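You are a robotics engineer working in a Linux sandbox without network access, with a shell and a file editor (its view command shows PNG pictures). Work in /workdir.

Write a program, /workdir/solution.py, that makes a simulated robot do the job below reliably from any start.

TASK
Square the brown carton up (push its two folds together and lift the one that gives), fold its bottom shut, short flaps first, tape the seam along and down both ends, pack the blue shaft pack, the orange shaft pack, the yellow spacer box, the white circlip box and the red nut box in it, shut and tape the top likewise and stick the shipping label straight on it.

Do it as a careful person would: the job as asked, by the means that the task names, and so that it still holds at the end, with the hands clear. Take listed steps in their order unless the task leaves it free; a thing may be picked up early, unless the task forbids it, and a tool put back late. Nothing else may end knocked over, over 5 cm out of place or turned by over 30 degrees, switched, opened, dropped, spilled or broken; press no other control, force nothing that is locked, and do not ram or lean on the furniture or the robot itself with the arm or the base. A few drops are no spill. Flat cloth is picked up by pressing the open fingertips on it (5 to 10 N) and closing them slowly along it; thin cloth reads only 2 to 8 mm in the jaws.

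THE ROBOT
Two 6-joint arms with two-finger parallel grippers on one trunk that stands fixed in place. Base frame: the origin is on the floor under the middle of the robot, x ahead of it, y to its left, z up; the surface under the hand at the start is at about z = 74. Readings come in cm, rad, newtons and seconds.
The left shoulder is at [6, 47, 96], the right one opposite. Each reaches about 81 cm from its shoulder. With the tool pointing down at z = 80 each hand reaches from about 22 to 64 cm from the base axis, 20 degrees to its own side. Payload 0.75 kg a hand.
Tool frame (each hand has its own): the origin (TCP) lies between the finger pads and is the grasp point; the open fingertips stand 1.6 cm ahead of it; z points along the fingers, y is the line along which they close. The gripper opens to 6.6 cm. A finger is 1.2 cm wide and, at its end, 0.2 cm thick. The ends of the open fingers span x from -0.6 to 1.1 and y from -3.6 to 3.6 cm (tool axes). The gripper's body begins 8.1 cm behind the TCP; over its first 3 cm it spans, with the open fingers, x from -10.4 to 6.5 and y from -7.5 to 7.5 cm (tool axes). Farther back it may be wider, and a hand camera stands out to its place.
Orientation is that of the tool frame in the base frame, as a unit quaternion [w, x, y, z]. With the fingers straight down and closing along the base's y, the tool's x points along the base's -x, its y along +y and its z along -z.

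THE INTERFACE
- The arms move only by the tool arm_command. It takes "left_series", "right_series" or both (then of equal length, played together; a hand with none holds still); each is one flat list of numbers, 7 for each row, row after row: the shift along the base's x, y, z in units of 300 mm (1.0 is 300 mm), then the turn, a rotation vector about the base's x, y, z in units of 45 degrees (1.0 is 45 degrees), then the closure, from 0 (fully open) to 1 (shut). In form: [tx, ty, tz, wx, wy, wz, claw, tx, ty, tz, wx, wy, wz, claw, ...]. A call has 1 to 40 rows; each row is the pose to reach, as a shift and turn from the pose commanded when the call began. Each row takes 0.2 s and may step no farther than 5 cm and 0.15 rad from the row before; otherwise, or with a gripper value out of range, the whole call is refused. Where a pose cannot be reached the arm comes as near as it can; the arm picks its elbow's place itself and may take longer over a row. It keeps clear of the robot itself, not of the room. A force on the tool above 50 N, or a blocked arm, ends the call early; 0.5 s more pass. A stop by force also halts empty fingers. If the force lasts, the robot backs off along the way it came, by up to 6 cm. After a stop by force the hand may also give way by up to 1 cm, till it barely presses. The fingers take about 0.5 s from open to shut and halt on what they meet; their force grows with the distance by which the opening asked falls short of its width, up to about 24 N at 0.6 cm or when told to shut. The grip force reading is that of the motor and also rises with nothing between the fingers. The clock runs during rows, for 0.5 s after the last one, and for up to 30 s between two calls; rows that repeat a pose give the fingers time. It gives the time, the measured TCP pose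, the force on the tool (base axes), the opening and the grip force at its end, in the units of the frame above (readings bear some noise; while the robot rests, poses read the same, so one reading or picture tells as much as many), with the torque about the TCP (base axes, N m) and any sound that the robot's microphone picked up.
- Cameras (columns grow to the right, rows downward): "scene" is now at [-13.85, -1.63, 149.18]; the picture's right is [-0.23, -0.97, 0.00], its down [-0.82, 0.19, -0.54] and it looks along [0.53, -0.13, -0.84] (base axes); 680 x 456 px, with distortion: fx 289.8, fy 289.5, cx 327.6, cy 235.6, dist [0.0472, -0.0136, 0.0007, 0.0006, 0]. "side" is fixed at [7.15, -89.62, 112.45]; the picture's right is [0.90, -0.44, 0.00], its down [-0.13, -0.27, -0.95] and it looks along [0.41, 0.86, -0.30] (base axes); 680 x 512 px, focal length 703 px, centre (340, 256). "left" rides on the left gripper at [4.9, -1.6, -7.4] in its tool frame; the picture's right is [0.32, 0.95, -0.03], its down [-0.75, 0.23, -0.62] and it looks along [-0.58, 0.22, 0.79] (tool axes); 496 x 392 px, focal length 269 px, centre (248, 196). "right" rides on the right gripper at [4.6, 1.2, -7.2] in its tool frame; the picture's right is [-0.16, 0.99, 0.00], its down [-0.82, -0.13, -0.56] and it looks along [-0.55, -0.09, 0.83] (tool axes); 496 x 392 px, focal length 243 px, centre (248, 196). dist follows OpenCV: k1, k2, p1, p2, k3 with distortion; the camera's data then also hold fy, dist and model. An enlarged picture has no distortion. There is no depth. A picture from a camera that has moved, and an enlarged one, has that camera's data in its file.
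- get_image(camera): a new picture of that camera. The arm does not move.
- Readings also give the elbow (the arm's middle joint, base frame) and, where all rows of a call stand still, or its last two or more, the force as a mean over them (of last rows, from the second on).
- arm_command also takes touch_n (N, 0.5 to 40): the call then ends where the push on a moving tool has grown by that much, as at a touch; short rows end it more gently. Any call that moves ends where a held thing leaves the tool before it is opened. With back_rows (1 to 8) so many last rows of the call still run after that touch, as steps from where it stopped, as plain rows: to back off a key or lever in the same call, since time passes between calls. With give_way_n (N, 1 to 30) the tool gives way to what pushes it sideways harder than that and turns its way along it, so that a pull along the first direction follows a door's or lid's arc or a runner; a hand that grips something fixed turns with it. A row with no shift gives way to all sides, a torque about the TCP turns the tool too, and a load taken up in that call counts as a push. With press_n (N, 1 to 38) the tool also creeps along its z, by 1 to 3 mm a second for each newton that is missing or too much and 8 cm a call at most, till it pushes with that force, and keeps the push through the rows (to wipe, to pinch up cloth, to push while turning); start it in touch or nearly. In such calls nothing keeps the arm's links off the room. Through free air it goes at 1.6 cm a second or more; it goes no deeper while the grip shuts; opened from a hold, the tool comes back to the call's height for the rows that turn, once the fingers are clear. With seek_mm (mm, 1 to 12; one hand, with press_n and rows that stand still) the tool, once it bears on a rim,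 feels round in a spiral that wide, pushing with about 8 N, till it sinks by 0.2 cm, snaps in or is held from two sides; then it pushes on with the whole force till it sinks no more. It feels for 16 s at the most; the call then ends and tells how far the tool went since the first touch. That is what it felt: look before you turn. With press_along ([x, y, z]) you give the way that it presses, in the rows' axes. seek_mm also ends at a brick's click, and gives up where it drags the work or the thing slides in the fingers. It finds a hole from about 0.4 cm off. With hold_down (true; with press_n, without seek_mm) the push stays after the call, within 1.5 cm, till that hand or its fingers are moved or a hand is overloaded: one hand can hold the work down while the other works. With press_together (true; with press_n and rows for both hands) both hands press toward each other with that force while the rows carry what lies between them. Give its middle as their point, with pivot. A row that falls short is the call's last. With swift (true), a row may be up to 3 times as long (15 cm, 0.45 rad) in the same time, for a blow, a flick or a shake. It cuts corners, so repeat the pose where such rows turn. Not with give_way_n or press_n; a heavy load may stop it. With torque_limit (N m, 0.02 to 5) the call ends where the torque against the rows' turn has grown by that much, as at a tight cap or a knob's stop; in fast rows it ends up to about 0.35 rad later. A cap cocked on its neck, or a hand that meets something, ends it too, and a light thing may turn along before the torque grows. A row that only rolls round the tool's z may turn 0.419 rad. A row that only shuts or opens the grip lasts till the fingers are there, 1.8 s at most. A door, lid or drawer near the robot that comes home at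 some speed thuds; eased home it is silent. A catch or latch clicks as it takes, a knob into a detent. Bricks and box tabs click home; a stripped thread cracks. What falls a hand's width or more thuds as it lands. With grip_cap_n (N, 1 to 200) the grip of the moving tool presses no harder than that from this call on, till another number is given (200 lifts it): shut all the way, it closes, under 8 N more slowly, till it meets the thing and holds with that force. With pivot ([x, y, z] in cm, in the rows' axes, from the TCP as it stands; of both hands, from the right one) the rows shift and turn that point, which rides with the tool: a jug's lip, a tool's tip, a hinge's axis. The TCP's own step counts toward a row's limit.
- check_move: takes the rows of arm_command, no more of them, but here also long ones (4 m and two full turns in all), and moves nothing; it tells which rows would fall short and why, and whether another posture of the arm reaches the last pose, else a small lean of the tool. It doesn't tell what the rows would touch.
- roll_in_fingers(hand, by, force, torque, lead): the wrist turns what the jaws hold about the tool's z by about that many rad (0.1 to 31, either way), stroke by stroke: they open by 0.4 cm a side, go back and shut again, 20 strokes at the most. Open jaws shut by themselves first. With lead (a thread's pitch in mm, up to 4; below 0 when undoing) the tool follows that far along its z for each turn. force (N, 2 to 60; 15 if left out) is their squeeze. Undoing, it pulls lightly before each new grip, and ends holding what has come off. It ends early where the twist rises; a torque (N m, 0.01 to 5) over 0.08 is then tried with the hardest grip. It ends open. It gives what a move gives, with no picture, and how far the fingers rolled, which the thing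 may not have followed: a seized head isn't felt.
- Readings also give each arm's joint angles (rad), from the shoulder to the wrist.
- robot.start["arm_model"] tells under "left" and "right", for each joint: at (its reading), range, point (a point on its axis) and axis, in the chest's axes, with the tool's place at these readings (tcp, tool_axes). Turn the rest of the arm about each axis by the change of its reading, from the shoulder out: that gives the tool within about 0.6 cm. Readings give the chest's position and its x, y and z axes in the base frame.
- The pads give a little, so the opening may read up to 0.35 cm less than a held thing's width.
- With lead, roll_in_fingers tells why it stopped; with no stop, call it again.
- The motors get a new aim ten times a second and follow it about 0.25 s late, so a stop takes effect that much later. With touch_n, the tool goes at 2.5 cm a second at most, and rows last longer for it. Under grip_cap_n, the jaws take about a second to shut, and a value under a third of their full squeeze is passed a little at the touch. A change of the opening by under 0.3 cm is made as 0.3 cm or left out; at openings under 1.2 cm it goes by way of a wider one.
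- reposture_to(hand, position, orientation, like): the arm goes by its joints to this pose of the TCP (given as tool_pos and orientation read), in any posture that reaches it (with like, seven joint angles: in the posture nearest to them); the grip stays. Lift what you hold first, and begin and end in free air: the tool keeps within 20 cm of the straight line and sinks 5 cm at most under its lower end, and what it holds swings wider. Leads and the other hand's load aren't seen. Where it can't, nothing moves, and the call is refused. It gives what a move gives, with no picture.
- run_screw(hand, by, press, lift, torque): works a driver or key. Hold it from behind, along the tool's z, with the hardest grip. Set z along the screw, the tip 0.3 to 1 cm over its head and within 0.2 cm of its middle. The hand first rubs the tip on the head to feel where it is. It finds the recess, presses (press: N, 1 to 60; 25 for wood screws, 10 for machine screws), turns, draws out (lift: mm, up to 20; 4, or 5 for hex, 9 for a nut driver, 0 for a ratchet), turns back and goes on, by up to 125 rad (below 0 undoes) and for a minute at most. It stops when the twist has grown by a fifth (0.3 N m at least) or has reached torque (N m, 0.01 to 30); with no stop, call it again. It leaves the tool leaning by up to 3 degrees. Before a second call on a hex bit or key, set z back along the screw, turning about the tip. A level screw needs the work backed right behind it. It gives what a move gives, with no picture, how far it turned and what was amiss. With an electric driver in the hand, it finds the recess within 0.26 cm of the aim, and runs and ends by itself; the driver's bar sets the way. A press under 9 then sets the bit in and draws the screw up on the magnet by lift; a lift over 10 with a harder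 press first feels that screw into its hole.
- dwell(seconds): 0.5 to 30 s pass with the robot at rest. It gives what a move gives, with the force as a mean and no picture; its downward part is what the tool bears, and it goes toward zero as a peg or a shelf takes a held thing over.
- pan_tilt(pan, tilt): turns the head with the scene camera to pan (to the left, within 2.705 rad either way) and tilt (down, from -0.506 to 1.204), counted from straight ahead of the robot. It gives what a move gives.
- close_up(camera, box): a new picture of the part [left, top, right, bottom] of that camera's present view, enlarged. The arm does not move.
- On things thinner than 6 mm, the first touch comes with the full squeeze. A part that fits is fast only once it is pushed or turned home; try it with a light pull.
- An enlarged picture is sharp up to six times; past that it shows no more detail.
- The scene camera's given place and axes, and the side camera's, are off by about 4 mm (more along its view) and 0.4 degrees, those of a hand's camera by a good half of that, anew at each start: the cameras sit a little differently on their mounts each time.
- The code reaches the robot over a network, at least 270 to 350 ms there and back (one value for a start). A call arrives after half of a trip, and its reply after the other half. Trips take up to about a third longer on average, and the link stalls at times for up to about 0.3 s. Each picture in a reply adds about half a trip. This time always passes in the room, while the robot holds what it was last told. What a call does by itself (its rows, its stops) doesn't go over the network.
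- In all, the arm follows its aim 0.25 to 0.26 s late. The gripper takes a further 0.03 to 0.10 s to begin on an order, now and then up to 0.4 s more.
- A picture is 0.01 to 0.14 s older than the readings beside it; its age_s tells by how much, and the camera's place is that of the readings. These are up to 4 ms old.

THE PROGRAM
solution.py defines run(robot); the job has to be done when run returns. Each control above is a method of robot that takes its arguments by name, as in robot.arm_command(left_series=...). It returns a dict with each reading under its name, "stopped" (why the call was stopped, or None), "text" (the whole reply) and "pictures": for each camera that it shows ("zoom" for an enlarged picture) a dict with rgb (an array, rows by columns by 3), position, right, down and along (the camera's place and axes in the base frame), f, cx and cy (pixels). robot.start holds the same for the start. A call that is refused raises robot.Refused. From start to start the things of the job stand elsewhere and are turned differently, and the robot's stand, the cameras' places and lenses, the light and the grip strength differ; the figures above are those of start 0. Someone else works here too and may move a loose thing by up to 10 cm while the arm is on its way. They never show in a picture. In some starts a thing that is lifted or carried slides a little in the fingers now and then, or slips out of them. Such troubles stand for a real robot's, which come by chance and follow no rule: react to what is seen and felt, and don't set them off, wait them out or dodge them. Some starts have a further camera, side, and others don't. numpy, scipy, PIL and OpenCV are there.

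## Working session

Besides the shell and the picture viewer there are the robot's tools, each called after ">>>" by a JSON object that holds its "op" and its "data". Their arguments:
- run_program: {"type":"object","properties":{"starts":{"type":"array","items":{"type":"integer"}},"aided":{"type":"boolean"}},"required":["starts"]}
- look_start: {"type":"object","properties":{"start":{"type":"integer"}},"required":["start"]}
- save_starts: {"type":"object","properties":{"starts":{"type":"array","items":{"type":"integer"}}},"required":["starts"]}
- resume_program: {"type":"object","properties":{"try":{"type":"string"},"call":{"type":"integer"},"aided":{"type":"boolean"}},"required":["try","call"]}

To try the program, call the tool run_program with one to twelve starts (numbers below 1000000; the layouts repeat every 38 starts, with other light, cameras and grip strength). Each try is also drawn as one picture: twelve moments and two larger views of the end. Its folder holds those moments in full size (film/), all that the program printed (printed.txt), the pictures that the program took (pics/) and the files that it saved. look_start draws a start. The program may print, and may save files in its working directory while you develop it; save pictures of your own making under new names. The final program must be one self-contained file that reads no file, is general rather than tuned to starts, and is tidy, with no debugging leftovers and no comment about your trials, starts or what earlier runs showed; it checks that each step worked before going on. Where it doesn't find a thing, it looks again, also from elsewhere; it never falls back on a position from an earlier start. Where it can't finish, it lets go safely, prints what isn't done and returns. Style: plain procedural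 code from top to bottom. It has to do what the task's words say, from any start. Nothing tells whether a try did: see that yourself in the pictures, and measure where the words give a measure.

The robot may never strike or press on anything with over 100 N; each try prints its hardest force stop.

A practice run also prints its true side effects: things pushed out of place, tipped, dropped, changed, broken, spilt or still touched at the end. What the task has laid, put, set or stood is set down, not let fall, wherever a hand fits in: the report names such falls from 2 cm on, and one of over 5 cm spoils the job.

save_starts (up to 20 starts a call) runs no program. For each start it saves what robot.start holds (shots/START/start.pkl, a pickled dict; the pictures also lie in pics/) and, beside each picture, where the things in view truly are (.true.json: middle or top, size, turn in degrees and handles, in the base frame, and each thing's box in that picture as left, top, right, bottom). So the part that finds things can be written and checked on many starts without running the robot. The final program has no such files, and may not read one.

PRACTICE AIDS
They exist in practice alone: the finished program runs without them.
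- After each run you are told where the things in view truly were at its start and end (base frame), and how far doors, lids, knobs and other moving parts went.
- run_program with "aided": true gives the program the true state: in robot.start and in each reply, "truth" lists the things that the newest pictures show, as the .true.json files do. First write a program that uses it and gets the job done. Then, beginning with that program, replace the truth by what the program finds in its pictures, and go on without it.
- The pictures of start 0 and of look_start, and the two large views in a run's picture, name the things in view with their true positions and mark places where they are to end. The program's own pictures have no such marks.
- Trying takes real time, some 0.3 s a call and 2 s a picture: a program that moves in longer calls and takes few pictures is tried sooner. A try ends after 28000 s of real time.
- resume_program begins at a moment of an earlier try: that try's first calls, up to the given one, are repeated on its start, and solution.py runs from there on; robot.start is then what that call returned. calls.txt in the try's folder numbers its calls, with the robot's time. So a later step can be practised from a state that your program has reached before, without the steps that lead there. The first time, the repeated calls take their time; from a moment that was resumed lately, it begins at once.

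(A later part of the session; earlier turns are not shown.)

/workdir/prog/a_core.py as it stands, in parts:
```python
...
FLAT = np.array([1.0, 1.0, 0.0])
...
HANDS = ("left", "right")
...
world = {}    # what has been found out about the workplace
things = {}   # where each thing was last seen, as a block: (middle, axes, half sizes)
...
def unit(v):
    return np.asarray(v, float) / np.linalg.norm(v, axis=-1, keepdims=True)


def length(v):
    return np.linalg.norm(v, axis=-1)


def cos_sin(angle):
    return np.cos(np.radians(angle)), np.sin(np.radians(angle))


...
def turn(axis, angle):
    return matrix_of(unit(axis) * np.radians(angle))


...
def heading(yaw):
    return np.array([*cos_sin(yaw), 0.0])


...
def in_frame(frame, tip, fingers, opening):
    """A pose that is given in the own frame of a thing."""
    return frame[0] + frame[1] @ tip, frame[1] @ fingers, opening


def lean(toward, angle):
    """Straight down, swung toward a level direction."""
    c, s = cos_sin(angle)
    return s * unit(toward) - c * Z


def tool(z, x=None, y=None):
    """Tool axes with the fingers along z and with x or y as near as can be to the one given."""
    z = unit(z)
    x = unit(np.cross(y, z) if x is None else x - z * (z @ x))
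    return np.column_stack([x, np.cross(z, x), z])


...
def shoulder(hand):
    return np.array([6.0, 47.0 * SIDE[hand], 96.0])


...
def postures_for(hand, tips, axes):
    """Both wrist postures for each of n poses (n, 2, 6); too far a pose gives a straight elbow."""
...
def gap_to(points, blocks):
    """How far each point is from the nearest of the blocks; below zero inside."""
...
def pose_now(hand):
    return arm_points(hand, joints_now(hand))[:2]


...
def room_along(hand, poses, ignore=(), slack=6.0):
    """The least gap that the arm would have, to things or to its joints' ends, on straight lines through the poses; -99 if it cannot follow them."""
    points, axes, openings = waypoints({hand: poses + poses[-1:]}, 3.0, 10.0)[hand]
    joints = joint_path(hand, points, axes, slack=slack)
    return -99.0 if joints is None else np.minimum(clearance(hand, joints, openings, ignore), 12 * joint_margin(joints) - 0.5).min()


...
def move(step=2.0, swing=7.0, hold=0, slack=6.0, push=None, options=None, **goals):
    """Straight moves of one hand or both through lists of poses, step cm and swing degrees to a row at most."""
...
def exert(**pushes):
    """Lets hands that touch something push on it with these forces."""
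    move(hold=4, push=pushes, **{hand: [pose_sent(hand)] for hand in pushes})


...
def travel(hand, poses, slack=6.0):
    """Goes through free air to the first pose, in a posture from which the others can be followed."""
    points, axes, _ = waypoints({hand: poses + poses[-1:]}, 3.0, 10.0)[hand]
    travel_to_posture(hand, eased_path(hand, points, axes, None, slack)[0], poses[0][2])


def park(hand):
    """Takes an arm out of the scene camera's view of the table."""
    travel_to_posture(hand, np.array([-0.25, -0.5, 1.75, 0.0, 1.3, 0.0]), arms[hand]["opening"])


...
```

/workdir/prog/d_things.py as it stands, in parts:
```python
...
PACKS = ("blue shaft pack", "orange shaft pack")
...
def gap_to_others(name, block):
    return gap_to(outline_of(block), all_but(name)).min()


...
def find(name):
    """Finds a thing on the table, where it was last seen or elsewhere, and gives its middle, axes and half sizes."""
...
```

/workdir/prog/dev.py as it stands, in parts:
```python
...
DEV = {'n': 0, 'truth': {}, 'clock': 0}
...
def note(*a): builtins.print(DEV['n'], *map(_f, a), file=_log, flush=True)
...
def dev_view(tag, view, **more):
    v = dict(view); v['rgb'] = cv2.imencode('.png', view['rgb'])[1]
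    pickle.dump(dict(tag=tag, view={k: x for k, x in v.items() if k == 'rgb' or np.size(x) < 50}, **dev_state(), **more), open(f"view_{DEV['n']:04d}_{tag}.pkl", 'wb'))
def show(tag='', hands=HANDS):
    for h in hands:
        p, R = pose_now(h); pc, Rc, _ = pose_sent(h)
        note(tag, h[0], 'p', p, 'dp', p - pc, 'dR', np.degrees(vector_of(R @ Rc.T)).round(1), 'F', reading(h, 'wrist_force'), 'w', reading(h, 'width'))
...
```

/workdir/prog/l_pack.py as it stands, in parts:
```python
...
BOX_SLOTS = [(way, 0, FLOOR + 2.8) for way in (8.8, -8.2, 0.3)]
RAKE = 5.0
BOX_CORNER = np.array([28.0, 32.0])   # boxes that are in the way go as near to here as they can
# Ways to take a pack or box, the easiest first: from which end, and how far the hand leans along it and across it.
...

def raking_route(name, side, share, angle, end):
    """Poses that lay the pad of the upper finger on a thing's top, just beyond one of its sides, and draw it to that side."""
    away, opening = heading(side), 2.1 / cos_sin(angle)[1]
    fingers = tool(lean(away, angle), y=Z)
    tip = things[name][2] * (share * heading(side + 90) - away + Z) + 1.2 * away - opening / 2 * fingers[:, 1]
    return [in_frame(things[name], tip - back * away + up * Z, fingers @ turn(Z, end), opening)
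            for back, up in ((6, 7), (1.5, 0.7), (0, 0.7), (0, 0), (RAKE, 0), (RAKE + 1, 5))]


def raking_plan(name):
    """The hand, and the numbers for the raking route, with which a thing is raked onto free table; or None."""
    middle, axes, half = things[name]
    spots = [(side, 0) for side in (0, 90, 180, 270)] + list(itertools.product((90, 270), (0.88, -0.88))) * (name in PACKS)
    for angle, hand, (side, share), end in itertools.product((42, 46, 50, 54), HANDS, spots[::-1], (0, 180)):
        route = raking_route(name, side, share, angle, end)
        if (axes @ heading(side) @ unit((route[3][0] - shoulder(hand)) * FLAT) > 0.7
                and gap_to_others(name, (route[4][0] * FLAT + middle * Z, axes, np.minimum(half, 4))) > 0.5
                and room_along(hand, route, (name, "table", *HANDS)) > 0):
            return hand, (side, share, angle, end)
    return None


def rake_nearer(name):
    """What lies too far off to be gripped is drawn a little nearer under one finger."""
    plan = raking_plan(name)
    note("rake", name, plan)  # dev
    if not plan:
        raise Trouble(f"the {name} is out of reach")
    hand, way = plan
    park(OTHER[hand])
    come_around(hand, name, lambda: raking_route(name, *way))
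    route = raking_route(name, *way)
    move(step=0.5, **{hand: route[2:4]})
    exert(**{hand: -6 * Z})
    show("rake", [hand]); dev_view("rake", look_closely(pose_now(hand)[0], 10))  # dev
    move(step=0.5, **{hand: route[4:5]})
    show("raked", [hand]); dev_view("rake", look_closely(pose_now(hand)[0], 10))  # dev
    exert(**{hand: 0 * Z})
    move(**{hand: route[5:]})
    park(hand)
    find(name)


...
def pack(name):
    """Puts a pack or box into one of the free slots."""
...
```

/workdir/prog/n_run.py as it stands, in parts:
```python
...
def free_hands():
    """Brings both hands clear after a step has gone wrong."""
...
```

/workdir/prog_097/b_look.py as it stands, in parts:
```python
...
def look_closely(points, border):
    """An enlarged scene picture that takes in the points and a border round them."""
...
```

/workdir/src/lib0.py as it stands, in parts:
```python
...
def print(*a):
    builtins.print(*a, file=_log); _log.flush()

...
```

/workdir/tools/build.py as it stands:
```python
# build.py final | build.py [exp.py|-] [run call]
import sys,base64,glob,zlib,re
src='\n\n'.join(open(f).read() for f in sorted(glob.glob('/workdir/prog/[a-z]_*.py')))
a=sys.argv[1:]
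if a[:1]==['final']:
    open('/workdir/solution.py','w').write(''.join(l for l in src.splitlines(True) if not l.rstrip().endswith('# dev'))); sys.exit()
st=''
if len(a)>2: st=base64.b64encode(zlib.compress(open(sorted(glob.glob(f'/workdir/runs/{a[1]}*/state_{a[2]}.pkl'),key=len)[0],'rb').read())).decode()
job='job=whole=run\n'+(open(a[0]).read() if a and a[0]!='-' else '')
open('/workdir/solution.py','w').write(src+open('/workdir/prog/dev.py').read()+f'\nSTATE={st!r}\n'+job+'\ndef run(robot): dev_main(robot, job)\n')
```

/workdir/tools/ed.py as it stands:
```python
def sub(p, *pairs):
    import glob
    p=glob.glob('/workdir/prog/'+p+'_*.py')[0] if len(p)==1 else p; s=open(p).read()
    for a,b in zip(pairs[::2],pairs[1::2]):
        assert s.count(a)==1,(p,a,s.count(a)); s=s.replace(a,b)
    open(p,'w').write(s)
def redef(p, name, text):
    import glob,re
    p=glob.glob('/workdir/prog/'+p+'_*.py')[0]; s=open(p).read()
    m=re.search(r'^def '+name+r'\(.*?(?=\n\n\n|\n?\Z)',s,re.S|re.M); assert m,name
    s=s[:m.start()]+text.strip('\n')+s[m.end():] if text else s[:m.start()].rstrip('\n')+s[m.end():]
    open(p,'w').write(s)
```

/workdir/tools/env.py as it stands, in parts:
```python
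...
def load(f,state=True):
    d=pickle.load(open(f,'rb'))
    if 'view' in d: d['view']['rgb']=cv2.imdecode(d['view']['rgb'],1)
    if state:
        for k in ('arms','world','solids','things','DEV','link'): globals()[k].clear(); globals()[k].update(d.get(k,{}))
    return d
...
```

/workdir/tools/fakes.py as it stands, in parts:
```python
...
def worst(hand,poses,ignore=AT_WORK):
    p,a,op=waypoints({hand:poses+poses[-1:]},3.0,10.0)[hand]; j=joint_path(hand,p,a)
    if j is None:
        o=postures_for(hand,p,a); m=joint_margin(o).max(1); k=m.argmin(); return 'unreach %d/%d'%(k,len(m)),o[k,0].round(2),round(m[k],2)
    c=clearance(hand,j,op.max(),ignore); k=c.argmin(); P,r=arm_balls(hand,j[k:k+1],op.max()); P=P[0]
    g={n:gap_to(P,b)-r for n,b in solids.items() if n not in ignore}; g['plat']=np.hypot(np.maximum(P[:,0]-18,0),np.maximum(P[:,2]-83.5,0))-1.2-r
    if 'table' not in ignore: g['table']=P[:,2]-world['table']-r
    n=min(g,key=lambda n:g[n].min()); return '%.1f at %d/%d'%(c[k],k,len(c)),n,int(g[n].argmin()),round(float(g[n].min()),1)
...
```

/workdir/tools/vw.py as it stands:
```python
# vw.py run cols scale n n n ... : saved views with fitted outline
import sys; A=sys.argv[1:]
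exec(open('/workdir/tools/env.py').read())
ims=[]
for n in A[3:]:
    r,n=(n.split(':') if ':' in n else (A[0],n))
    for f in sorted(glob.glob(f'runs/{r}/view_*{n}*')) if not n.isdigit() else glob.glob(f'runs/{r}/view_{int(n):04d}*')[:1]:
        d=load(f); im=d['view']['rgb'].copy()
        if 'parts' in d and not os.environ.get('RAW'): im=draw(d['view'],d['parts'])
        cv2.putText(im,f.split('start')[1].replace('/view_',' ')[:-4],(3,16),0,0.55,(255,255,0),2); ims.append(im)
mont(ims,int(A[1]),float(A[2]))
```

View /workdir/v/a.png

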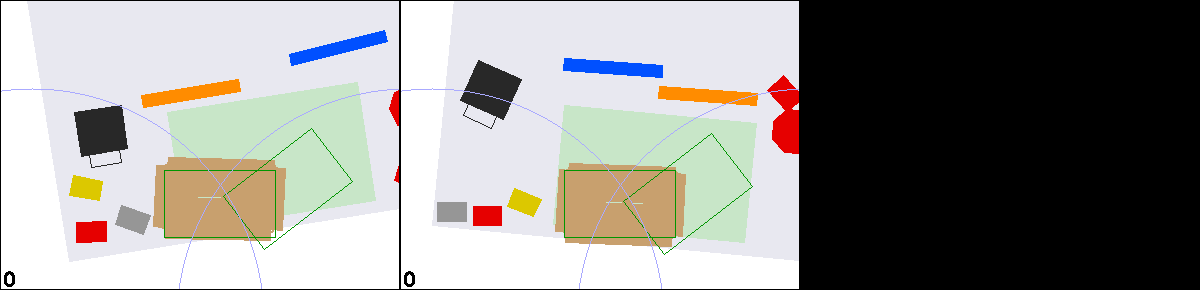

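```bash
cd /workdir && cat > /tmp/e.py <<'E'
exec(open('/workdir/tools/ed.py').read())
redef('l','raking_route','''def raking_route(name, side, share, swivel, angle, end):
    """Poses that lay the pad of the upper finger on a thing's top, just beyond one of its sides, and draw it to that side."""
    away, opening = heading(side + swivel), 2.1 / cos_sin(angle)[1]
    fingers = tool(lean(away, angle), y=Z)
    tip = things[name][2] * (share * heading(side + 90) - heading(side) + Z) + 1.2 * away - opening / 2 * fingers[:, 1]
    return [in_frame(things[name], tip - back * away + up * Z, fingers @ turn(Z, end), opening)
            for back, up in ((6, 7), (1.5, 0.7), (0, 0.7), (0, 0), (6, 0), (7, 5))]
''')
redef('l','raking_plan','''def raking_plan(name):
    """The hand, and the numbers for the raking route, with which a thing is raked onto free table; or None."""
    middle, axes, half = things[name]
    spots = list(itertools.product((90, 270), (0.88, -0.88))) * (name in PACKS) + [(side, 0) for side in (0, 90, 180, 270)]
    for angle, swivel, hand, spot, end in itertools.product((42, 46, 50, 54), (0, 12, -12, 24, -24), HANDS, spots, (0, 180)):
        route = raking_route(name, *spot, swivel, angle, end)
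        if (length(route[3][0] - shoulder(hand)) - length(route[4][0] - shoulder(hand)) > 4.5
                and gap_to_others(name, (route[4][0] * FLAT + middle * Z, axes, np.minimum(half, 4))) > 0.5
                and room_along(hand, route, (name, "table", *HANDS)) > -0.2):
            return hand, (*spot, swivel, angle, end)
    return None
''')
sub('l','RAKE = 5.0\n','')
E
python3 /tmp/e.py; cat > /tmp/c.py <<'E'
exec(open('/workdir/tools/env.py').read())
exec(open('/workdir/tools/fakes.py').read())
for f in ('097_start1/state_422','097_start2/state_416'):
    load(f'runs/{f}.pkl'); n=PACKS[0]; p=raking_plan(n); print(p)
    if p:
        r=raking_route(n,*p[1]); print(worst(p[0],r,(n,*HANDS)), room_along(p[0],r,(n,'table',*HANDS)), postures_for(p[0],r[3][0][None],r[3][1][None]))
E
python3 /tmp/c.py; cat > exp/x.py <<'E'
def job(robot):
    DEV['allow']=DEV.get('troubles',0)+1
    free_hands(); pack(PACKS[0])
E
python3 tools/build.py exp/x.py 097_start1 422; grep -n '^422' runs/097_start1/calls.txt
```

```text
('right', (90, 0.88, 0, 42, 0))
('0.4 at 5/11', 'table', 4, 0.4) 1.3224591335938314 [[[ 0.46  1.07  0.99 -0.39  0.39  2.08]
  [ 0.46  1.07  0.99  2.75 -0.36 -1.07]]]
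('left', (90, 0.88, -12, 42, 0))
('0.4 at 5/11', 'table', 4, 0.4) 0.3291323185272077 [[[ 0.59  1.15  0.83 -0.5   0.5  -0.96]
  [ 0.59  1.15  0.83  2.64 -0.47  2.18]]]
422:422 957.5 s close_up
```

>>> {"op": "resume_program", "data": {"try": "097_start1", "call": 422, "aided": true}}

```text
start 1: the program ran to its end; ended at 1192 s after 119 calls; force stops 0; side effects: none; picture: runs/100_start1/film.png
truly, at the start (base frame, cm): brown carton middle [45.8, -4.9, 74.0], turned -81.0 degrees; blue shaft pack middle [68.4, -23.3, 75.0], turned -75.0 degrees; brown carton inside top [41.4, -5.6, 82.2], turned -81.0 degrees; orange shaft pack middle [62.5, 7.2, 75.0], turned -80.0 degrees; yellow spacer box middle [38.8, 33.4, 75.5], turned -100.0 degrees; white circlip box middle [30.9, 21.8, 75.5], turned -109.0 degrees; red nut box middle [41.2, 18.1, 75.5], turned -128.0 degrees; shipping label middle [50.2, 29.2, 81.2], turned -81.0 degrees; label feeder middle [52.7, 29.6, 77.4], turned -81.0 degrees; brown carton left bottom flap middle [36.3, -0.8, 74.7], turned to 0.0 degrees (shut 90.0, open 0.0); brown carton front bottom flap middle [36.8, -6.3, 74.0], turned to 0.0 degrees (shut 90.0, open 0.0); brown carton back bottom flap middle [39.3, -22.1, 75.0], turned to 0.0 degrees (shut 90.0, open 0.0); brown carton left wall middle [44.9, 0.6, 74.7], turned to 2.0 degrees (shut 90.0, open 0.0); brown carton back wall middle [48.3, -20.7, 75.0], turned to 178.0 degrees (shut 90.0, open 0.0); brown carton right bottom flap middle [40.6, -27.5, 74.3], turned to -0.0 degrees (shut 90.0, open 0.0); brown carton left top flap middle [53.6, 1.9, 74.7], turned to 0.0 degrees (shut 90.0, open 0.0)
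truly, at the end (base frame, cm): brown carton middle [44.4, -0.3, 79.2], turned -91.0 degrees; blue shaft pack middle [33.6, 0.1, 76.1], turned 88.0 degrees; brown carton inside top [36.2, -0.1, 74.7], turned -91.0 degrees; orange shaft pack middle [62.5, 7.2, 75.0], turned -80.0 degrees; yellow spacer box middle [38.8, 33.4, 75.5], turned -100.0 degrees; white circlip box middle [30.9, 21.8, 75.5], turned -109.0 degrees; red nut box middle [27.8, 32.1, 75.5], turned 91.0 degrees; shipping label middle [50.2, 29.2, 81.2], turned -81.0 degrees
truly, parts that move: brown carton left bottom flap turns from 90 (shut) to 0 (open) degrees: 0 at the start, -15.7 to 104 on the way, 89.7 at the end; brown carton front bottom flap turns from 90 (shut) to 0 (open) degrees: 0 at the start, -0.5 to 90.3 on the way, 89.5 at the end; brown carton back bottom flap turns from 90 (shut) to 0 (open) degrees: 0 at the start, -1.1 to 90.3 on the way, 90 at the end; brown carton left wall turns from 90 (shut) to 0 (open) degrees: 2 at the start, 2 to 99.2 on the way, 91.6 at the end; brown carton back wall turns from 90 (shut) to 0 (open) degrees: 178 at the start, 45 to 178 on the way, 88.4 at the end; brown carton right bottom flap turns from 90 (shut) to 0 (open) degrees: -0 at the start, -10.5 to 109.1 on the way, 89.7 at the end; brown carton left top flap turns from 90 (shut) to 0 (open) degrees: 0 at the start, -15.7 to 0 on the way, -15.7 at the end; brown carton front top flap turns from 90 (shut) to 0 (open) degrees: 0 at the start, -10 to 1.4 on the way, -10 at the end
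```

```bash
cd /workdir && grep -vE 'carton|search' runs/100_start1/log.txt | cut -c1-170; python3 tools/vw.py 100_start1 2 0.9 rake
```

```text
433 spotted blue shaft pack scene 0.87 0.87 [ 73.99 -29.51  74.72] -75.80 err [-0.04 -0.16 -0.07] 0.20
433 rake blue shaft pack (right (90 0.88 0 42 0))
435 spotted blue shaft pack right 1.00 0.49 [ 74.2  -29.28  74.72] -75.30 err [ 0.17  0.07 -0.07] 0.70
437 spotted blue shaft pack right 1.00 0.39 [ 74.12 -29.3   74.72] -75.80 err [ 0.09  0.05 -0.07] 0.20
439 rake r p [ 70.27 -19.06  75.11] dp [0.24 0.12 0.04] dR [ 0.1 -0.6  0.1] F [-10.9  -5.8   8.7] w 3.24
441 raked r p [ 64.15 -20.79  74.92] dp [-0.08 -0.08 -0.15] dR [-0.1  0.2  0.1] F [ 8.6  5.4 -2.6] w 3.12
446 spotted blue shaft pack scene 0.86 0.86 [ 73.9  -29.53  74.72] -75.60 err [-0.03 -0.18 -0.07] -0.60
446 rake blue shaft pack (right (90 0.88 0 42 0))
448 spotted blue shaft pack right 0.99 0.48 [ 74.16 -29.28  74.72] -75.10 err [ 0.23  0.07 -0.07] -0.10
450 spotted blue shaft pack right 1.00 0.39 [ 74.01 -29.33  74.72] -75.60 err [ 0.09  0.02 -0.07] -0.60
452 rake r p [ 70.17 -19.23  75.12] dp [ 0.22 -0.04  0.05] dR [ 0.3 -0.5 -0.2] F [-8.7 -4.   9.2] w 3.21
454 raked r p [ 64.15 -20.81  74.95] dp [-0.01 -0.07 -0.12] dR [0.2 0.2 0.3] F [ 9.4  5.1 -3.4] w 3.12
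459 spotted blue shaft pack scene 0.95 0.95 [ 73.76 -29.56  74.72] -75.00 err [ 0.03 -0.11 -0.07] -0.00
459 rake blue shaft pack (right (90 0.88 0 42 0))
461 spotted blue shaft pack right 1.00 0.48 [ 73.99 -29.34  74.72] -74.60 err [ 0.26  0.11 -0.07] 0.40
463 spotted blue shaft pack right 1.00 0.40 [ 73.89 -29.34  74.72] -74.90 err [ 0.17  0.11 -0.07] 0.10
465 rake r p [ 70.   -19.29  75.11] dp [0.3  0.01 0.05] dR [ 0.2 -0.7  0.1] F [-1.4 -0.1  8.7] w 3.24
467 raked r p [ 63.84 -20.85  74.91] dp [-0.08  0.05 -0.15] dR [-0.1  0.1  0.2] F [ 9.7  4.4 -3.1] w 3.12
472 spotted blue shaft pack scene 0.99 0.99 [ 73.57 -29.59  74.72] -74.20 err [ 0.05 -0.14 -0.07] -0.20
472 rake blue shaft pack (right (90 0.88 0 42 0))
474 spotted blue shaft pack right 1.00 0.50 [ 73.8  -29.3   74.72] -73.70 err [ 0.27  0.15 -0.07] 0.30
476 spotted blue shaft pack right 1.00 0.40 [ 73.75 -29.31  74.72] -73.90 err [ 0.22  0.14 -0.07] 0.10
478 rake r p [ 69.65 -19.34  75.2 ] dp [ 0.29 -0.02  0.14] dR [ 0.2 -0.6 -0. ] F [-11.9  -7.    9.8] w 3.21
480 raked r p [ 63.56 -21.03  74.97] dp [-0.05 -0.02 -0.09] dR [-0.   0.2  0.1] F [ 9.4  5.4 -3.3] w 3.12
485 spotted blue shaft pack scene 1.00 1.00 [ 73.43 -29.63  74.72] -73.70 err [ 0.01 -0.18 -0.07] 0.30
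486 spotted yellow spacer box scene 1.00 1.00 [38.94 33.44 75.19] -100.20 err [ 0.02  0.09 -0.1 ] -0.20
487 spotted white circlip box scene 1.00 1.00 [30.9  21.79 75.21] -109.00 err [-0.13  0.04 -0.08] 0.00
488 spotted red nut box scene 1.00 1.00 [27.96 32.1  75.2 ] -89.00 err [ 0.03  0.05 -0.09] -0.00
488 draw blue shaft pack right -7.38 LLLLpppLp (0 0 34)
490 spotted blue shaft pack right 1.00 0.58 [ 73.62 -29.58  74.72] -73.30 err [ 0.19 -0.13 -0.07] 0.70
492 spotted blue shaft pack right 1.00 0.53 [ 73.65 -29.57  74.72] -73.10 err [ 0.22 -0.12 -0.07] 0.90
493 ! (stopped in row 6 (right hand): the held thing left the tool; the commanded pose is now the measured one)
495 end grip r p [ 72.02 -22.3   75.12] dp [0.18 0.11 0.53] dR [ 0.1 -0.7 -0. ] F [ 0.5  1.5 10.7] w 3.6
497 ! (stopped in row 13 (right hand): the held thing left the tool; the commanded pose is now the measured one)
499 drawn r p [ 51.64 -22.69  75.44] dp [-0.01 -0.02 -0.19] dR [ 0.2  0.4 -0.3] F [ 8.6  3.6 -5.4] w 0.0
502 expected [ 57.6  -27.01  74.72] -33.34
503 not confirmed blue shaft pack right [0. 0. 0. 0.] 0.00 0.00
506 spotted blue shaft pack scene 0.82 0.81 [ 69.73 -32.09  74.72] -61.10 err [ 0.2  -0.24 -0.37] -0.10
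507 spotted yellow spacer box scene 1.00 1.00 [38.94 33.44 75.19] -100.20 err [ 0.02  0.09 -0.1 ] -0.20
508 spotted white circlip box scene 1.00 1.00 [30.9  21.8  75.21] -109.00 err [-0.13  0.05 -0.07] 0.00
509 spotted red nut box scene 1.00 1.00 [27.96 32.1  75.2 ] -89.00 err [ 0.03  0.05 -0.09] -0.00
509 draw blue shaft pack right -10.82 LLppLpp (180 12 -18)
511 spotted blue shaft pack right 0.87 0.63 [ 69.38 -32.23  74.72] -61.00 err [-0.15 -0.38 -0.37] -0.00
513 spotted blue shaft pack right 1.00 0.73 [ 69.69 -32.04  74.72] -59.70 err [ 0.16 -0.19 -0.37] 1.30
515 end grip r p [ 64.54 -22.42  74.53] dp [0.28 0.09 0.14] dR [ 0.3 -0.5 -0.5] F [-10.3  -4.    4.8] w 2.76
517 drawn r p [ 47.98 -20.96  75.57] dp [ 0.11 -0.03 -0.05] dR [-0.1 -0.2 -0.2] F [10.1  4.1 -6.7] w 2.76
520 expected [ 56.49 -27.73  74.72] -37.03
521 spotted blue shaft pack right 0.97 0.72 [ 56.71 -27.39  74.72] -35.60 err [ 0.28  0.06 -0.37] 1.40
521 plan blue shaft pack (right (0 16 7) (0 -2.50 -4.50) 16)
524 spotted blue shaft pack right 1.00 0.69 [ 56.69 -27.46  74.72] -36.70 err [ 0.26 -0.01 -0.37] 0.30
526 spotted blue shaft pack right 1.00 0.34 [ 56.66 -27.51  74.72] -36.70 err [ 0.23 -0.06 -0.37] 0.30
528 grip blue shaft pack r p [ 57.22 -27.64  74.26] dp [ 0.25 -0.12  0.07] dR [ 0.  -0.4 -0. ] F [-8.8 -3.6  5.1] w 2.76
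529 trial r p [ 57.36 -27.52  76.82] dp [0.39 0.01 0.63] dR [ 0.3 -0.6 -0.2] F [ 0.4  1.  -7.8] w 2.76
529 strength 0.88 126.00
530 lifted r p [ 57.38 -27.48  79.91] dp [0.4  0.05 0.72] dR [ 0.4 -0.6 -0. ] F [ 1.  0. -9.] w 2.76
532 in hand blue shaft pack [-0.29 -0.11  0.42  5.3  -0.19 -0.13] 1.00 0.84 (off [-0.05 -0.06 -0.04])
535 down r p [33.48  0.96 75.2 ] dp [-0.3  -0.01 -0.23] dR [-0.3  0.1  0.1] F [-2.  -3.6  1.8] w 2.76
536 inside ((blue [ 0.08 -2.55 -2.63] 88.00 101))
540 inside ((blue [ 0.09 -2.85 -2.93] 88.00 90))
541 CKPT end t 1191.50 cpu 6.80
```

View /workdir/v/a.png

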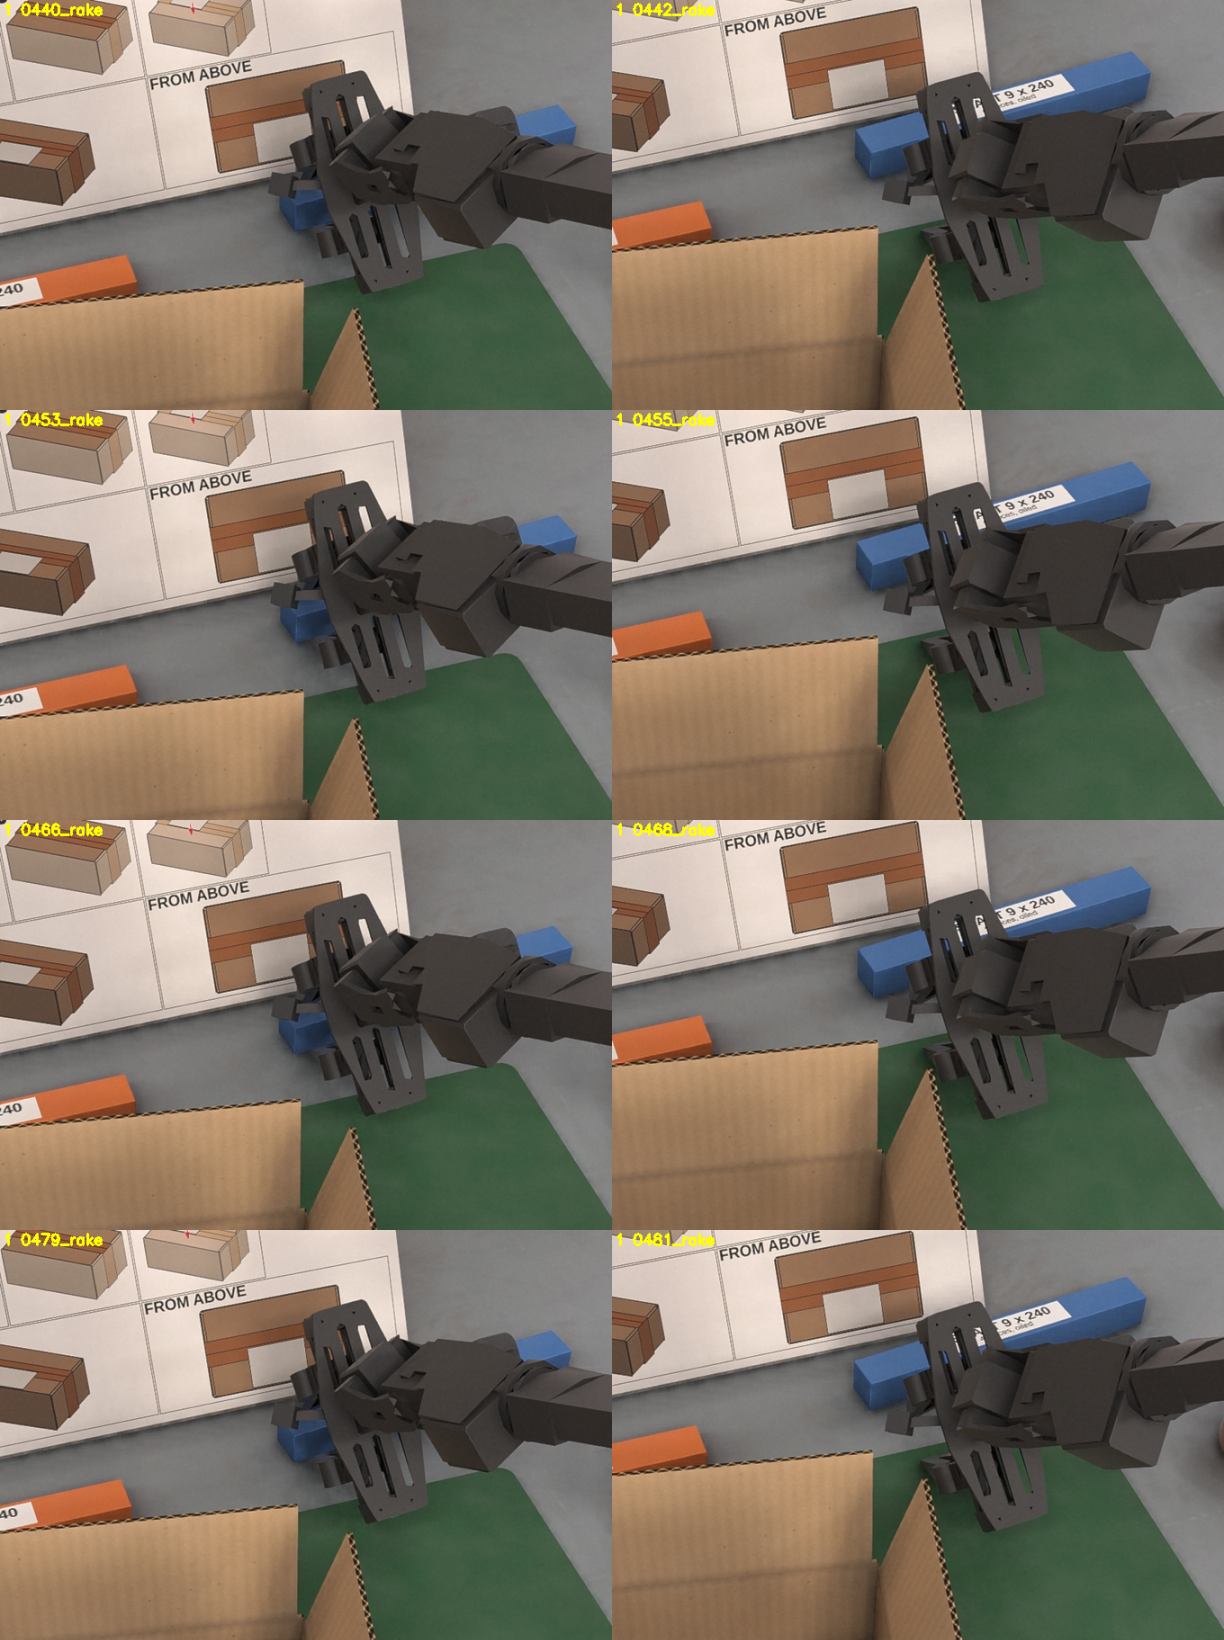

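```bash
cd /workdir && cat > exp/x.py <<'E'
def job(robot):
    n=PACKS[0]; h='right'; free_hands(); find(n)
    def route(kind,angle,depth,low=0):
        away=Y
        if kind=='pad':
            opening=2.1/cos_sin(angle)[1]; f=tool(lean(away,angle),y=Z); off=-opening/2*f[:,1]
        elif kind=='side':
            opening=0; f=tool(lean(away,angle),x=-Z); off=0.6*f[:,0]*-1
        elif kind=='shut':
            opening=0; f=tool(lean(away,angle),y=Z); off=0.2*f[:,1]
        tip=things[n][2]*(0.8*heading(180)-Y+Z)+depth*away+off-low*Z
        return [in_frame(things[n],tip-b*away+up*Z,f,opening) for b,up in ((2,5),(0,1.5+low),(0,0),(0.5,0),(1,0),(1.5,0),(2,0),(2,5))]
    def end():
        look_closely(things[n][0],12); t=DEV['truth'][n]; c=np.array(t['centre']); return (c-10*heading(t['yaw'])*np.sign(heading(t['yaw'])@-Y))@things[n][1][:,1], t['tilt']
    for args,F in ((('pad',42,1.9),12),(('pad',42,1.9),3),(('side',45,2.4),12),(('shut',45,2.4),12),(('side',45,4.3,0.8),5),(('pad',50,1.2),18)):
        try:
            r=route(*args); travel(h,r); move(step=0.6,right=r[1:3]); e0=end()[0]; exert(right=-F*Z); show('down',[h]); o=[]
            for p in r[3:7]:
                move(step=0.25,right=[p]); e=end(); o.append((e[0]-e0,e[1],pose_now(h)[0][2]-p[0][2]))
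            exert(right=0*Z); move(right=r[-1:]); note('RESULT',args,F,o,end()[0]-e0); park(h); find(n)
        except Trouble as e: note('T',str(e)); free_hands()
E
python3 tools/build.py exp/x.py 097_start1 422
```

```text
(no output)
```

>>> {"op": "resume_program", "data": {"try": "097_start1", "call": 422, "aided": true}}

```text
start 1: the program ran to its end; ended at 1136 s after 104 calls; force stops 0; side effects: none; picture: runs/101_start1/film.png
truly, at the start (base frame, cm): brown carton middle [45.8, -4.9, 74.0], turned -81.0 degrees; blue shaft pack middle [68.4, -23.3, 75.0], turned -75.0 degrees; brown carton inside top [41.4, -5.6, 82.2], turned -81.0 degrees; orange shaft pack middle [62.5, 7.2, 75.0], turned -80.0 degrees; yellow spacer box middle [38.8, 33.4, 75.5], turned -100.0 degrees; white circlip box middle [30.9, 21.8, 75.5], turned -109.0 degrees; red nut box middle [41.2, 18.1, 75.5], turned -128.0 degrees; shipping label middle [50.2, 29.2, 81.2], turned -81.0 degrees; label feeder middle [52.7, 29.6, 77.4], turned -81.0 degrees; brown carton left bottom flap middle [36.3, -0.8, 74.7], turned to 0.0 degrees (shut 90.0, open 0.0); brown carton front bottom flap middle [36.8, -6.3, 74.0], turned to 0.0 degrees (shut 90.0, open 0.0); brown carton back bottom flap middle [39.3, -22.1, 75.0], turned to 0.0 degrees (shut 90.0, open 0.0); brown carton left wall middle [44.9, 0.6, 74.7], turned to 2.0 degrees (shut 90.0, open 0.0); brown carton back wall middle [48.3, -20.7, 75.0], turned to 178.0 degrees (shut 90.0, open 0.0); brown carton right bottom flap middle [40.6, -27.5, 74.3], turned to -0.0 degrees (shut 90.0, open 0.0); brown carton left top flap middle [53.6, 1.9, 74.7], turned to 0.0 degrees (shut 90.0, open 0.0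)
truly, at the end (base frame, cm): brown carton middle [44.5, -0.3, 79.2], turned -91.0 degrees; blue shaft pack middle [73.9, -29.3, 75.0], turned -76.0 degrees; orange shaft pack middle [62.5, 7.2, 75.0], turned -80.0 degrees; yellow spacer box middle [38.8, 33.4, 75.5], turned -100.0 degrees; white circlip box middle [30.9, 21.8, 75.5], turned -109.0 degrees; red nut box middle [27.8, 32.1, 75.5], turned 91.0 degrees; shipping label middle [50.2, 29.2, 81.2], turned -81.0 degrees
truly, parts that move: brown carton left bottom flap turns from 90 (shut) to 0 (open) degrees: 0 at the start, 0 to 89.7 on the way, 89.7 at the end; brown carton front bottom flap turns from 90 (shut) to 0 (open) degrees: 0 at the start, 0 to 89.5 on the way, 89.5 at the end; brown carton back bottom flap turns from 90 (shut) to 0 (open) degrees: 0 at the start, 0 to 90 on the way, 90 at the end; brown carton left wall turns from 90 (shut) to 0 (open) degrees: 2 at the start, 2 to 2 on the way, 2 at the end; brown carton back wall turns from 90 (shut) to 0 (open) degrees: 178 at the start, 178 to 178 on the way, 178 at the end; brown carton right bottom flap turns from 90 (shut) to 0 (open) degrees: -0 at the start, -0 to 89.7 on the way, 89.7 at the end; brown carton left top flap turns from 90 (shut) to 0 (open) degrees: 0 at the start, 0 to 0 on the way, 0 at the end; brown carton front top flap turns from 90 (shut) to 0 (open) degrees: -10 at the start, -10 to -10 on the way, -10 at the end
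```

```bash
cd /workdir && grep -vE 'carton|search' runs/101_start1/log.txt | cut -c1-170
```

```text
432 spotted blue shaft pack scene 0.84 0.84 [ 73.99 -29.51  74.72] -75.80 err [-0.03 -0.16 -0.07] 0.20
436 down r p [ 71.14 -20.21  75.1 ] dp [ 0.3  -0.05  0.04] dR [ 0.3 -0.4  0. ] F [-8.5 -3.6 14.5] w 3.27
447 RESULT (pad 42 1.90) 12 ((0.10 0 0.04) (0.10 0 0.05) (0.10 0 0.08) (-0.10 8 0.12)) 0.10
449 spotted blue shaft pack scene 0.82 0.82 [ 74.09 -29.47  74.72] -76.30 err [-0.04 -0.12 -0.07] -0.30
453 down r p [ 71.3  -20.14  75.1 ] dp [ 0.28 -0.05  0.04] dR [ 0.2 -0.4  0. ] F [-8.9 -4.4  6.3] w 3.27
464 RESULT (pad 42 1.90) 3 ((0.00 0 0.19) (0.00 0 0.17) (0.00 0 0.18) (0.00 0 0.15)) 0.00
466 spotted blue shaft pack scene 0.82 0.82 [ 74.1  -29.45  74.72] -76.40 err [-0.03 -0.1  -0.07] -0.40
470 down r p [ 73.51 -19.74  76.8 ] dp [ 0.44 -0.16  0.27] dR [ 0.3 -0.9 -0.1] F [-6.7 -4.7 14.4] w 0.0
481 RESULT (side 45 2.40) 12 ((0.00 0 0.19) (-0.10 0 0.22) (-0.10 0 0.21) (-0.10 0 0.24)) -0.10
483 spotted blue shaft pack scene 0.83 0.83 [ 74.04 -29.47  74.72] -76.10 err [ 0.01 -0.12 -0.07] -0.10
487 down r p [ 72.89 -19.66  76.33] dp [0.2  0.01 0.07] dR [ 0.3 -0.7  0.2] F [-3.  -0.2 12.8] w 0.0
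498 RESULT (shut 45 2.40) 12 ((0.00 0 0.12) (0.00 0 0.13) (0.00 0 0.21) (0.00 0 0.14)) 0.00
500 spotted blue shaft pack scene 0.84 0.84 [ 74.   -29.47  74.72] -76.00 err [-0.03 -0.12 -0.07] -0.00
500 UNREACHABLE right now [-0.25 -0.5   1.75  0.    1.3   0.  ] worst 3 11 [ 74.75 -19.14  75.74] [ 0.43  1.29  0.53 -0.27  0.57  0.35] [ 0.43  1.29  0.53  2.87 -0.53 -2.
500 T the right arm does not reach
513 down r p [ 70.69 -20.26  75.16] dp [ 0.22 -0.05  0.09] dR [ 0.1 -0.5  0.3] F [-3.7 -1.7 19.3] w 2.91
524 RESULT (pad 50 1.20) 18 ((0.00 0 0.11) (0.00 0 0.17) (0.00 0 -0.43) (0.00 0 -0.43)) 0.00
526 spotted blue shaft pack scene 0.88 0.88 [ 74.02 -29.47  74.72] -76.10 err [-0.01 -0.12 -0.07] -0.10
526 CKPT end t 1135.40 cpu 1.99
```

```bash
cd /workdir && python3 - <<'E'
s=open('exp/x.py').read()
s=s.replace("away=Y\n","away=heading(99)\n")
s=s.replace("((('pad',42,1.9),12),(('pad',42,1.9),3),(('side',45,2.4),12),(('shut',45,2.4),12),(('side',45,4.3,0.8),5),(('pad',50,1.2),18))","((('side',60,4.0,0.3),10),(('side',55,4.0,0.4),10),(('side',50,4.0,0.5),10),(('side',45,3.6,0.35),10),(('side',45,4.3,0.8),3),(('side',38,4.0,0.8),6))")
open('exp/x.py','w').write(s)
E
python3 tools/build.py exp/x.py 097_start1 422
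```

```text
(no output)
```

>>> {"op": "resume_program", "data": {"try": "097_start1", "call": 422, "aided": true}}

```text
start 1: the program ran to its end; ended at 1140 s after 112 calls; force stops 0; side effects: none; picture: runs/102_start1/film.png
truly, at the start (base frame, cm): brown carton middle [45.8, -4.9, 74.0], turned -81.0 degrees; blue shaft pack middle [68.4, -23.3, 75.0], turned -75.0 degrees; brown carton inside top [41.4, -5.6, 82.2], turned -81.0 degrees; orange shaft pack middle [62.5, 7.2, 75.0], turned -80.0 degrees; yellow spacer box middle [38.8, 33.4, 75.5], turned -100.0 degrees; white circlip box middle [30.9, 21.8, 75.5], turned -109.0 degrees; red nut box middle [41.2, 18.1, 75.5], turned -128.0 degrees; shipping label middle [50.2, 29.2, 81.2], turned -81.0 degrees; label feeder middle [52.7, 29.6, 77.4], turned -81.0 degrees; brown carton left bottom flap middle [36.3, -0.8, 74.7], turned to 0.0 degrees (shut 90.0, open 0.0); brown carton front bottom flap middle [36.8, -6.3, 74.0], turned to 0.0 degrees (shut 90.0, open 0.0); brown carton back bottom flap middle [39.3, -22.1, 75.0], turned to 0.0 degrees (shut 90.0, open 0.0); brown carton left wall middle [44.9, 0.6, 74.7], turned to 2.0 degrees (shut 90.0, open 0.0); brown carton back wall middle [48.3, -20.7, 75.0], turned to 178.0 degrees (shut 90.0, open 0.0); brown carton right bottom flap middle [40.6, -27.5, 74.3], turned to -0.0 degrees (shut 90.0, open 0.0); brown carton left top flap middle [53.6, 1.9, 74.7], turned to 0.0 degrees (shut 90.0, open 0.0)
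truly, at the end (base frame, cm): brown carton middle [44.5, -0.3, 79.2], turned -91.0 degrees; blue shaft pack middle [71.1, -31.3, 75.0], turned -62.0 degrees; orange shaft pack middle [62.5, 7.2, 75.0], turned -80.0 degrees; yellow spacer box middle [38.8, 33.4, 75.5], turned -100.0 degrees; white circlip box middle [30.9, 21.8, 75.5], turned -109.0 degrees; red nut box middle [27.8, 32.1, 75.5], turned 91.0 degrees; shipping label middle [50.2, 29.2, 81.2], turned -81.0 degrees
truly, parts that move: brown carton left bottom flap turns from 90 (shut) to 0 (open) degrees: 0 at the start, 0 to 89.7 on the way, 89.7 at the end; brown carton front bottom flap turns from 90 (shut) to 0 (open) degrees: 0 at the start, 0 to 89.5 on the way, 89.5 at the end; brown carton back bottom flap turns from 90 (shut) to 0 (open) degrees: 0 at the start, 0 to 90 on the way, 90 at the end; brown carton left wall turns from 90 (shut) to 0 (open) degrees: 2 at the start, 2 to 2 on the way, 2 at the end; brown carton back wall turns from 90 (shut) to 0 (open) degrees: 178 at the start, 88.4 to 178 on the way, 88.4 at the end; brown carton right bottom flap turns from 90 (shut) to 0 (open) degrees: -0 at the start, -0 to 89.7 on the way, 89.7 at the end; brown carton left top flap turns from 90 (shut) to 0 (open) degrees: 0 at the start, 0 to 0 on the way, 0 at the end; brown carton front top flap turns from 90 (shut) to 0 (open) degrees: -10 at the start, -10 to -10 on the way, -10 at the end
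```

```bash
cd /workdir && grep -vE 'carton|search' runs/102_start1/log.txt | cut -c1-170
```

```text
432 spotted blue shaft pack scene 0.84 0.84 [ 73.99 -29.51  74.72] -75.80 err [-0.03 -0.16 -0.07] 0.20
436 down r p [ 74.2  -18.41  76.34] dp [0.12 0.23 0.01] dR [ 0.4 -0.4  0.1] F [-5.3 -4.5 14.1] w 0.0
447 RESULT (side 60 4.00 0.30) 10 ((-0.76 0 0.01) (-1.15 0 0.01) (-1.67 0 -0.02) (-2.23 0 0.04)) -2.23
449 spotted blue shaft pack scene 1.00 1.00 [ 72.87 -29.97  74.72] -70.50 err [-0.06 -0.12 -0.07] -0.50
453 down r p [ 72.13 -18.91  76.16] dp [ 0.14  0.21 -0.05] dR [ 0.  -0.2 -0.2] F [-3.7 -1.5 15.6] w 0.0
464 RESULT (side 55 4.00 0.40) 10 ((-0.49 0 0.03) (-0.98 0 -0.05) (-1.68 0 0.03) (-2.08 0 0.06)) -2.08
466 spotted blue shaft pack scene 1.00 1.00 [ 71.77 -30.53  74.72] -65.00 err [-0.06 -0.18 -0.07] -0.00
470 down r p [ 70.07 -19.61  76.07] dp [ 0.18  0.18 -0.  ] dR [ 0.2 -0.4 -0.1] F [-5.6 -2.6 14.5] w 0.0
481 RESULT (side 50 4.00 0.50) 10 ((-0.80 0 0.04) (-1.24 0 0.08) (-1.63 1 0.08) (-1.77 8 0.44)) -1.68
483 spotted blue shaft pack scene 1.00 1.00 [ 71.05 -31.05  74.72] -61.50 err [ 0.02 -0.1  -0.07] -0.50
487 down r p [ 68.37 -20.43  76.18] dp [ 0.15  0.24 -0.01] dR [ 0.3 -0.2 -0.2] F [-5.2 -1.7 13. ] w 0.0
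498 RESULT (side 45 3.60 0.35) 10 ((-0.22 10 0.43) (-0.18 16 0.78) (-0.41 22 1.02) (-0.54 28 1.04)) 0.35
500 spotted blue shaft pack scene 1.00 1.00 [ 71.21 -31.08  74.72] -61.70 err [-0.02 -0.13 -0.07] 0.30
504 down r p [ 69.15 -20.06  75.73] dp [ 0.17  0.2  -0.01] dR [ 0.2 -0.4 -0.1] F [-9.3 -2.3  7.4] w 0.0
515 RESULT (side 45 4.30 0.80) 3 ((-0.31 0 0.23) (-0.36 0 0.51) (-0.49 3 0.75) (-0.45 9 1.03)) -0.23
517 spotted blue shaft pack scene 1.00 1.00 [ 71.11 -31.38  74.72] -61.70 err [-0.02 -0.13 -0.07] 0.30
521 down r p [ 68.86 -20.52  75.66] dp [ 0.18  0.2  -0.03] dR [ 0.2 -0.6 -0. ] F [0.7 0.  7.6] w 0.0
532 RESULT (side 38 4.00 0.80) 6 ((-0.22 7 0.39) (-0.49 14 0.73) (-0.63 20 0.91) (-0.85 27 1.05)) 0.04
534 spotted blue shaft pack scene 1.00 1.00 [ 71.21 -31.54  74.72] -61.80 err [-0.02 -0.19 -0.07] 0.20
534 CKPT end t 1139.00 cpu 2.68
```

```bash
cd /workdir && cat > /tmp/e.py <<'E'
exec(open('/workdir/tools/ed.py').read())
redef('l','raking_route','''def raking_route(name, side, share, swivel, angle):
    """Poses that hook the shut fingers over a thing's top edge on one side, and draw it back, though not against the mat's edge."""
    half, away = things[name][2], heading(side + swivel)
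    fingers, spot = tool(lean(away, angle), x=-Z), half * share * heading(side + 90)
    tip = spot + half * (heading(side) + Z) + away - 0.35 * Z - 0.6 * fingers[:, 0]
    pull = np.clip(abs(gap_to(things[name][0] + things[name][1] @ (spot - half * heading(side)), [world["mat"]])), 1.5, 4)
    return [in_frame(things[name], tip - back * away + up * Z, fingers, 0) for back, up in ((4, 7), (0, 2), (0, 0), (pull, 0), (pull, 5))]
''')
redef('l','raking_plan','''def raking_plan(name):
    """The hand, and the numbers for the raking route, with which a thing is raked onto free table; or None."""
    middle, axes, half = things[name]
    spots = list(itertools.product((90, 270), (0.8, -0.8))) * (name in PACKS) + [(side, 0) for side in (0, 90, 180, 270)]
    for angle, swivel, hand, spot in itertools.product((54, 49, 59, 64), (0, 12, -12, 24, -24), HANDS, spots):
        route = raking_route(name, *spot, swivel, angle)
        start, end = route[2][0] * FLAT, route[3][0] * FLAT
        if (unit(start - end) @ unit(start - shoulder(hand) * FLAT) > 0.8 and room_along(hand, route, (name, "table", *HANDS)) > -0.2
                and gap_to_others(name, (end + 3 * unit(end - start) + middle * Z, axes, np.minimum(half, 4))) > 0.3):
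            return hand, (*spot, swivel, angle)
    return None
''')
sub('l','''    move(step=0.5, **{hand: route[2:4]})
    exert(**{hand: -6 * Z})
    show("rake", [hand]); dev_view("rake", look_closely(pose_now(hand)[0], 10))  # dev
    move(step=0.5, **{hand: route[4:5]})
    show("raked", [hand]); dev_view("rake", look_closely(pose_now(hand)[0], 10))  # dev
    exert(**{hand: 0 * Z})
    move(**{hand: route[5:]})
''','''    move(step=0.5, **{hand: route[2:3]})
    exert(**{hand: -10 * Z})
    move(step=0.3, **{hand: route[3:4]})
    exert(**{hand: 0 * Z})
    move(**{hand: route[4:]})
''','drawn a little nearer under one finger','raked a little nearer')
E
python3 /tmp/e.py; python3 /tmp/c.py; cat > exp/x.py <<'E'
def job(robot):
    DEV['allow']=DEV.get('troubles',0)+3
    free_hands(); whole(robot)
E
python3 tools/build.py exp/x.py 097_start2 416
```

```text
('right', (90, 0.8, 0, 54))
('2.5 at 3/10', 'back of the table', 4, 2.5) 0.12823922598343884 [[[ 0.45  1.02  1.17 -1.54  0.17  1.64]
  [ 0.45  1.02  1.17  1.6  -0.14 -1.5 ]]]
None
```

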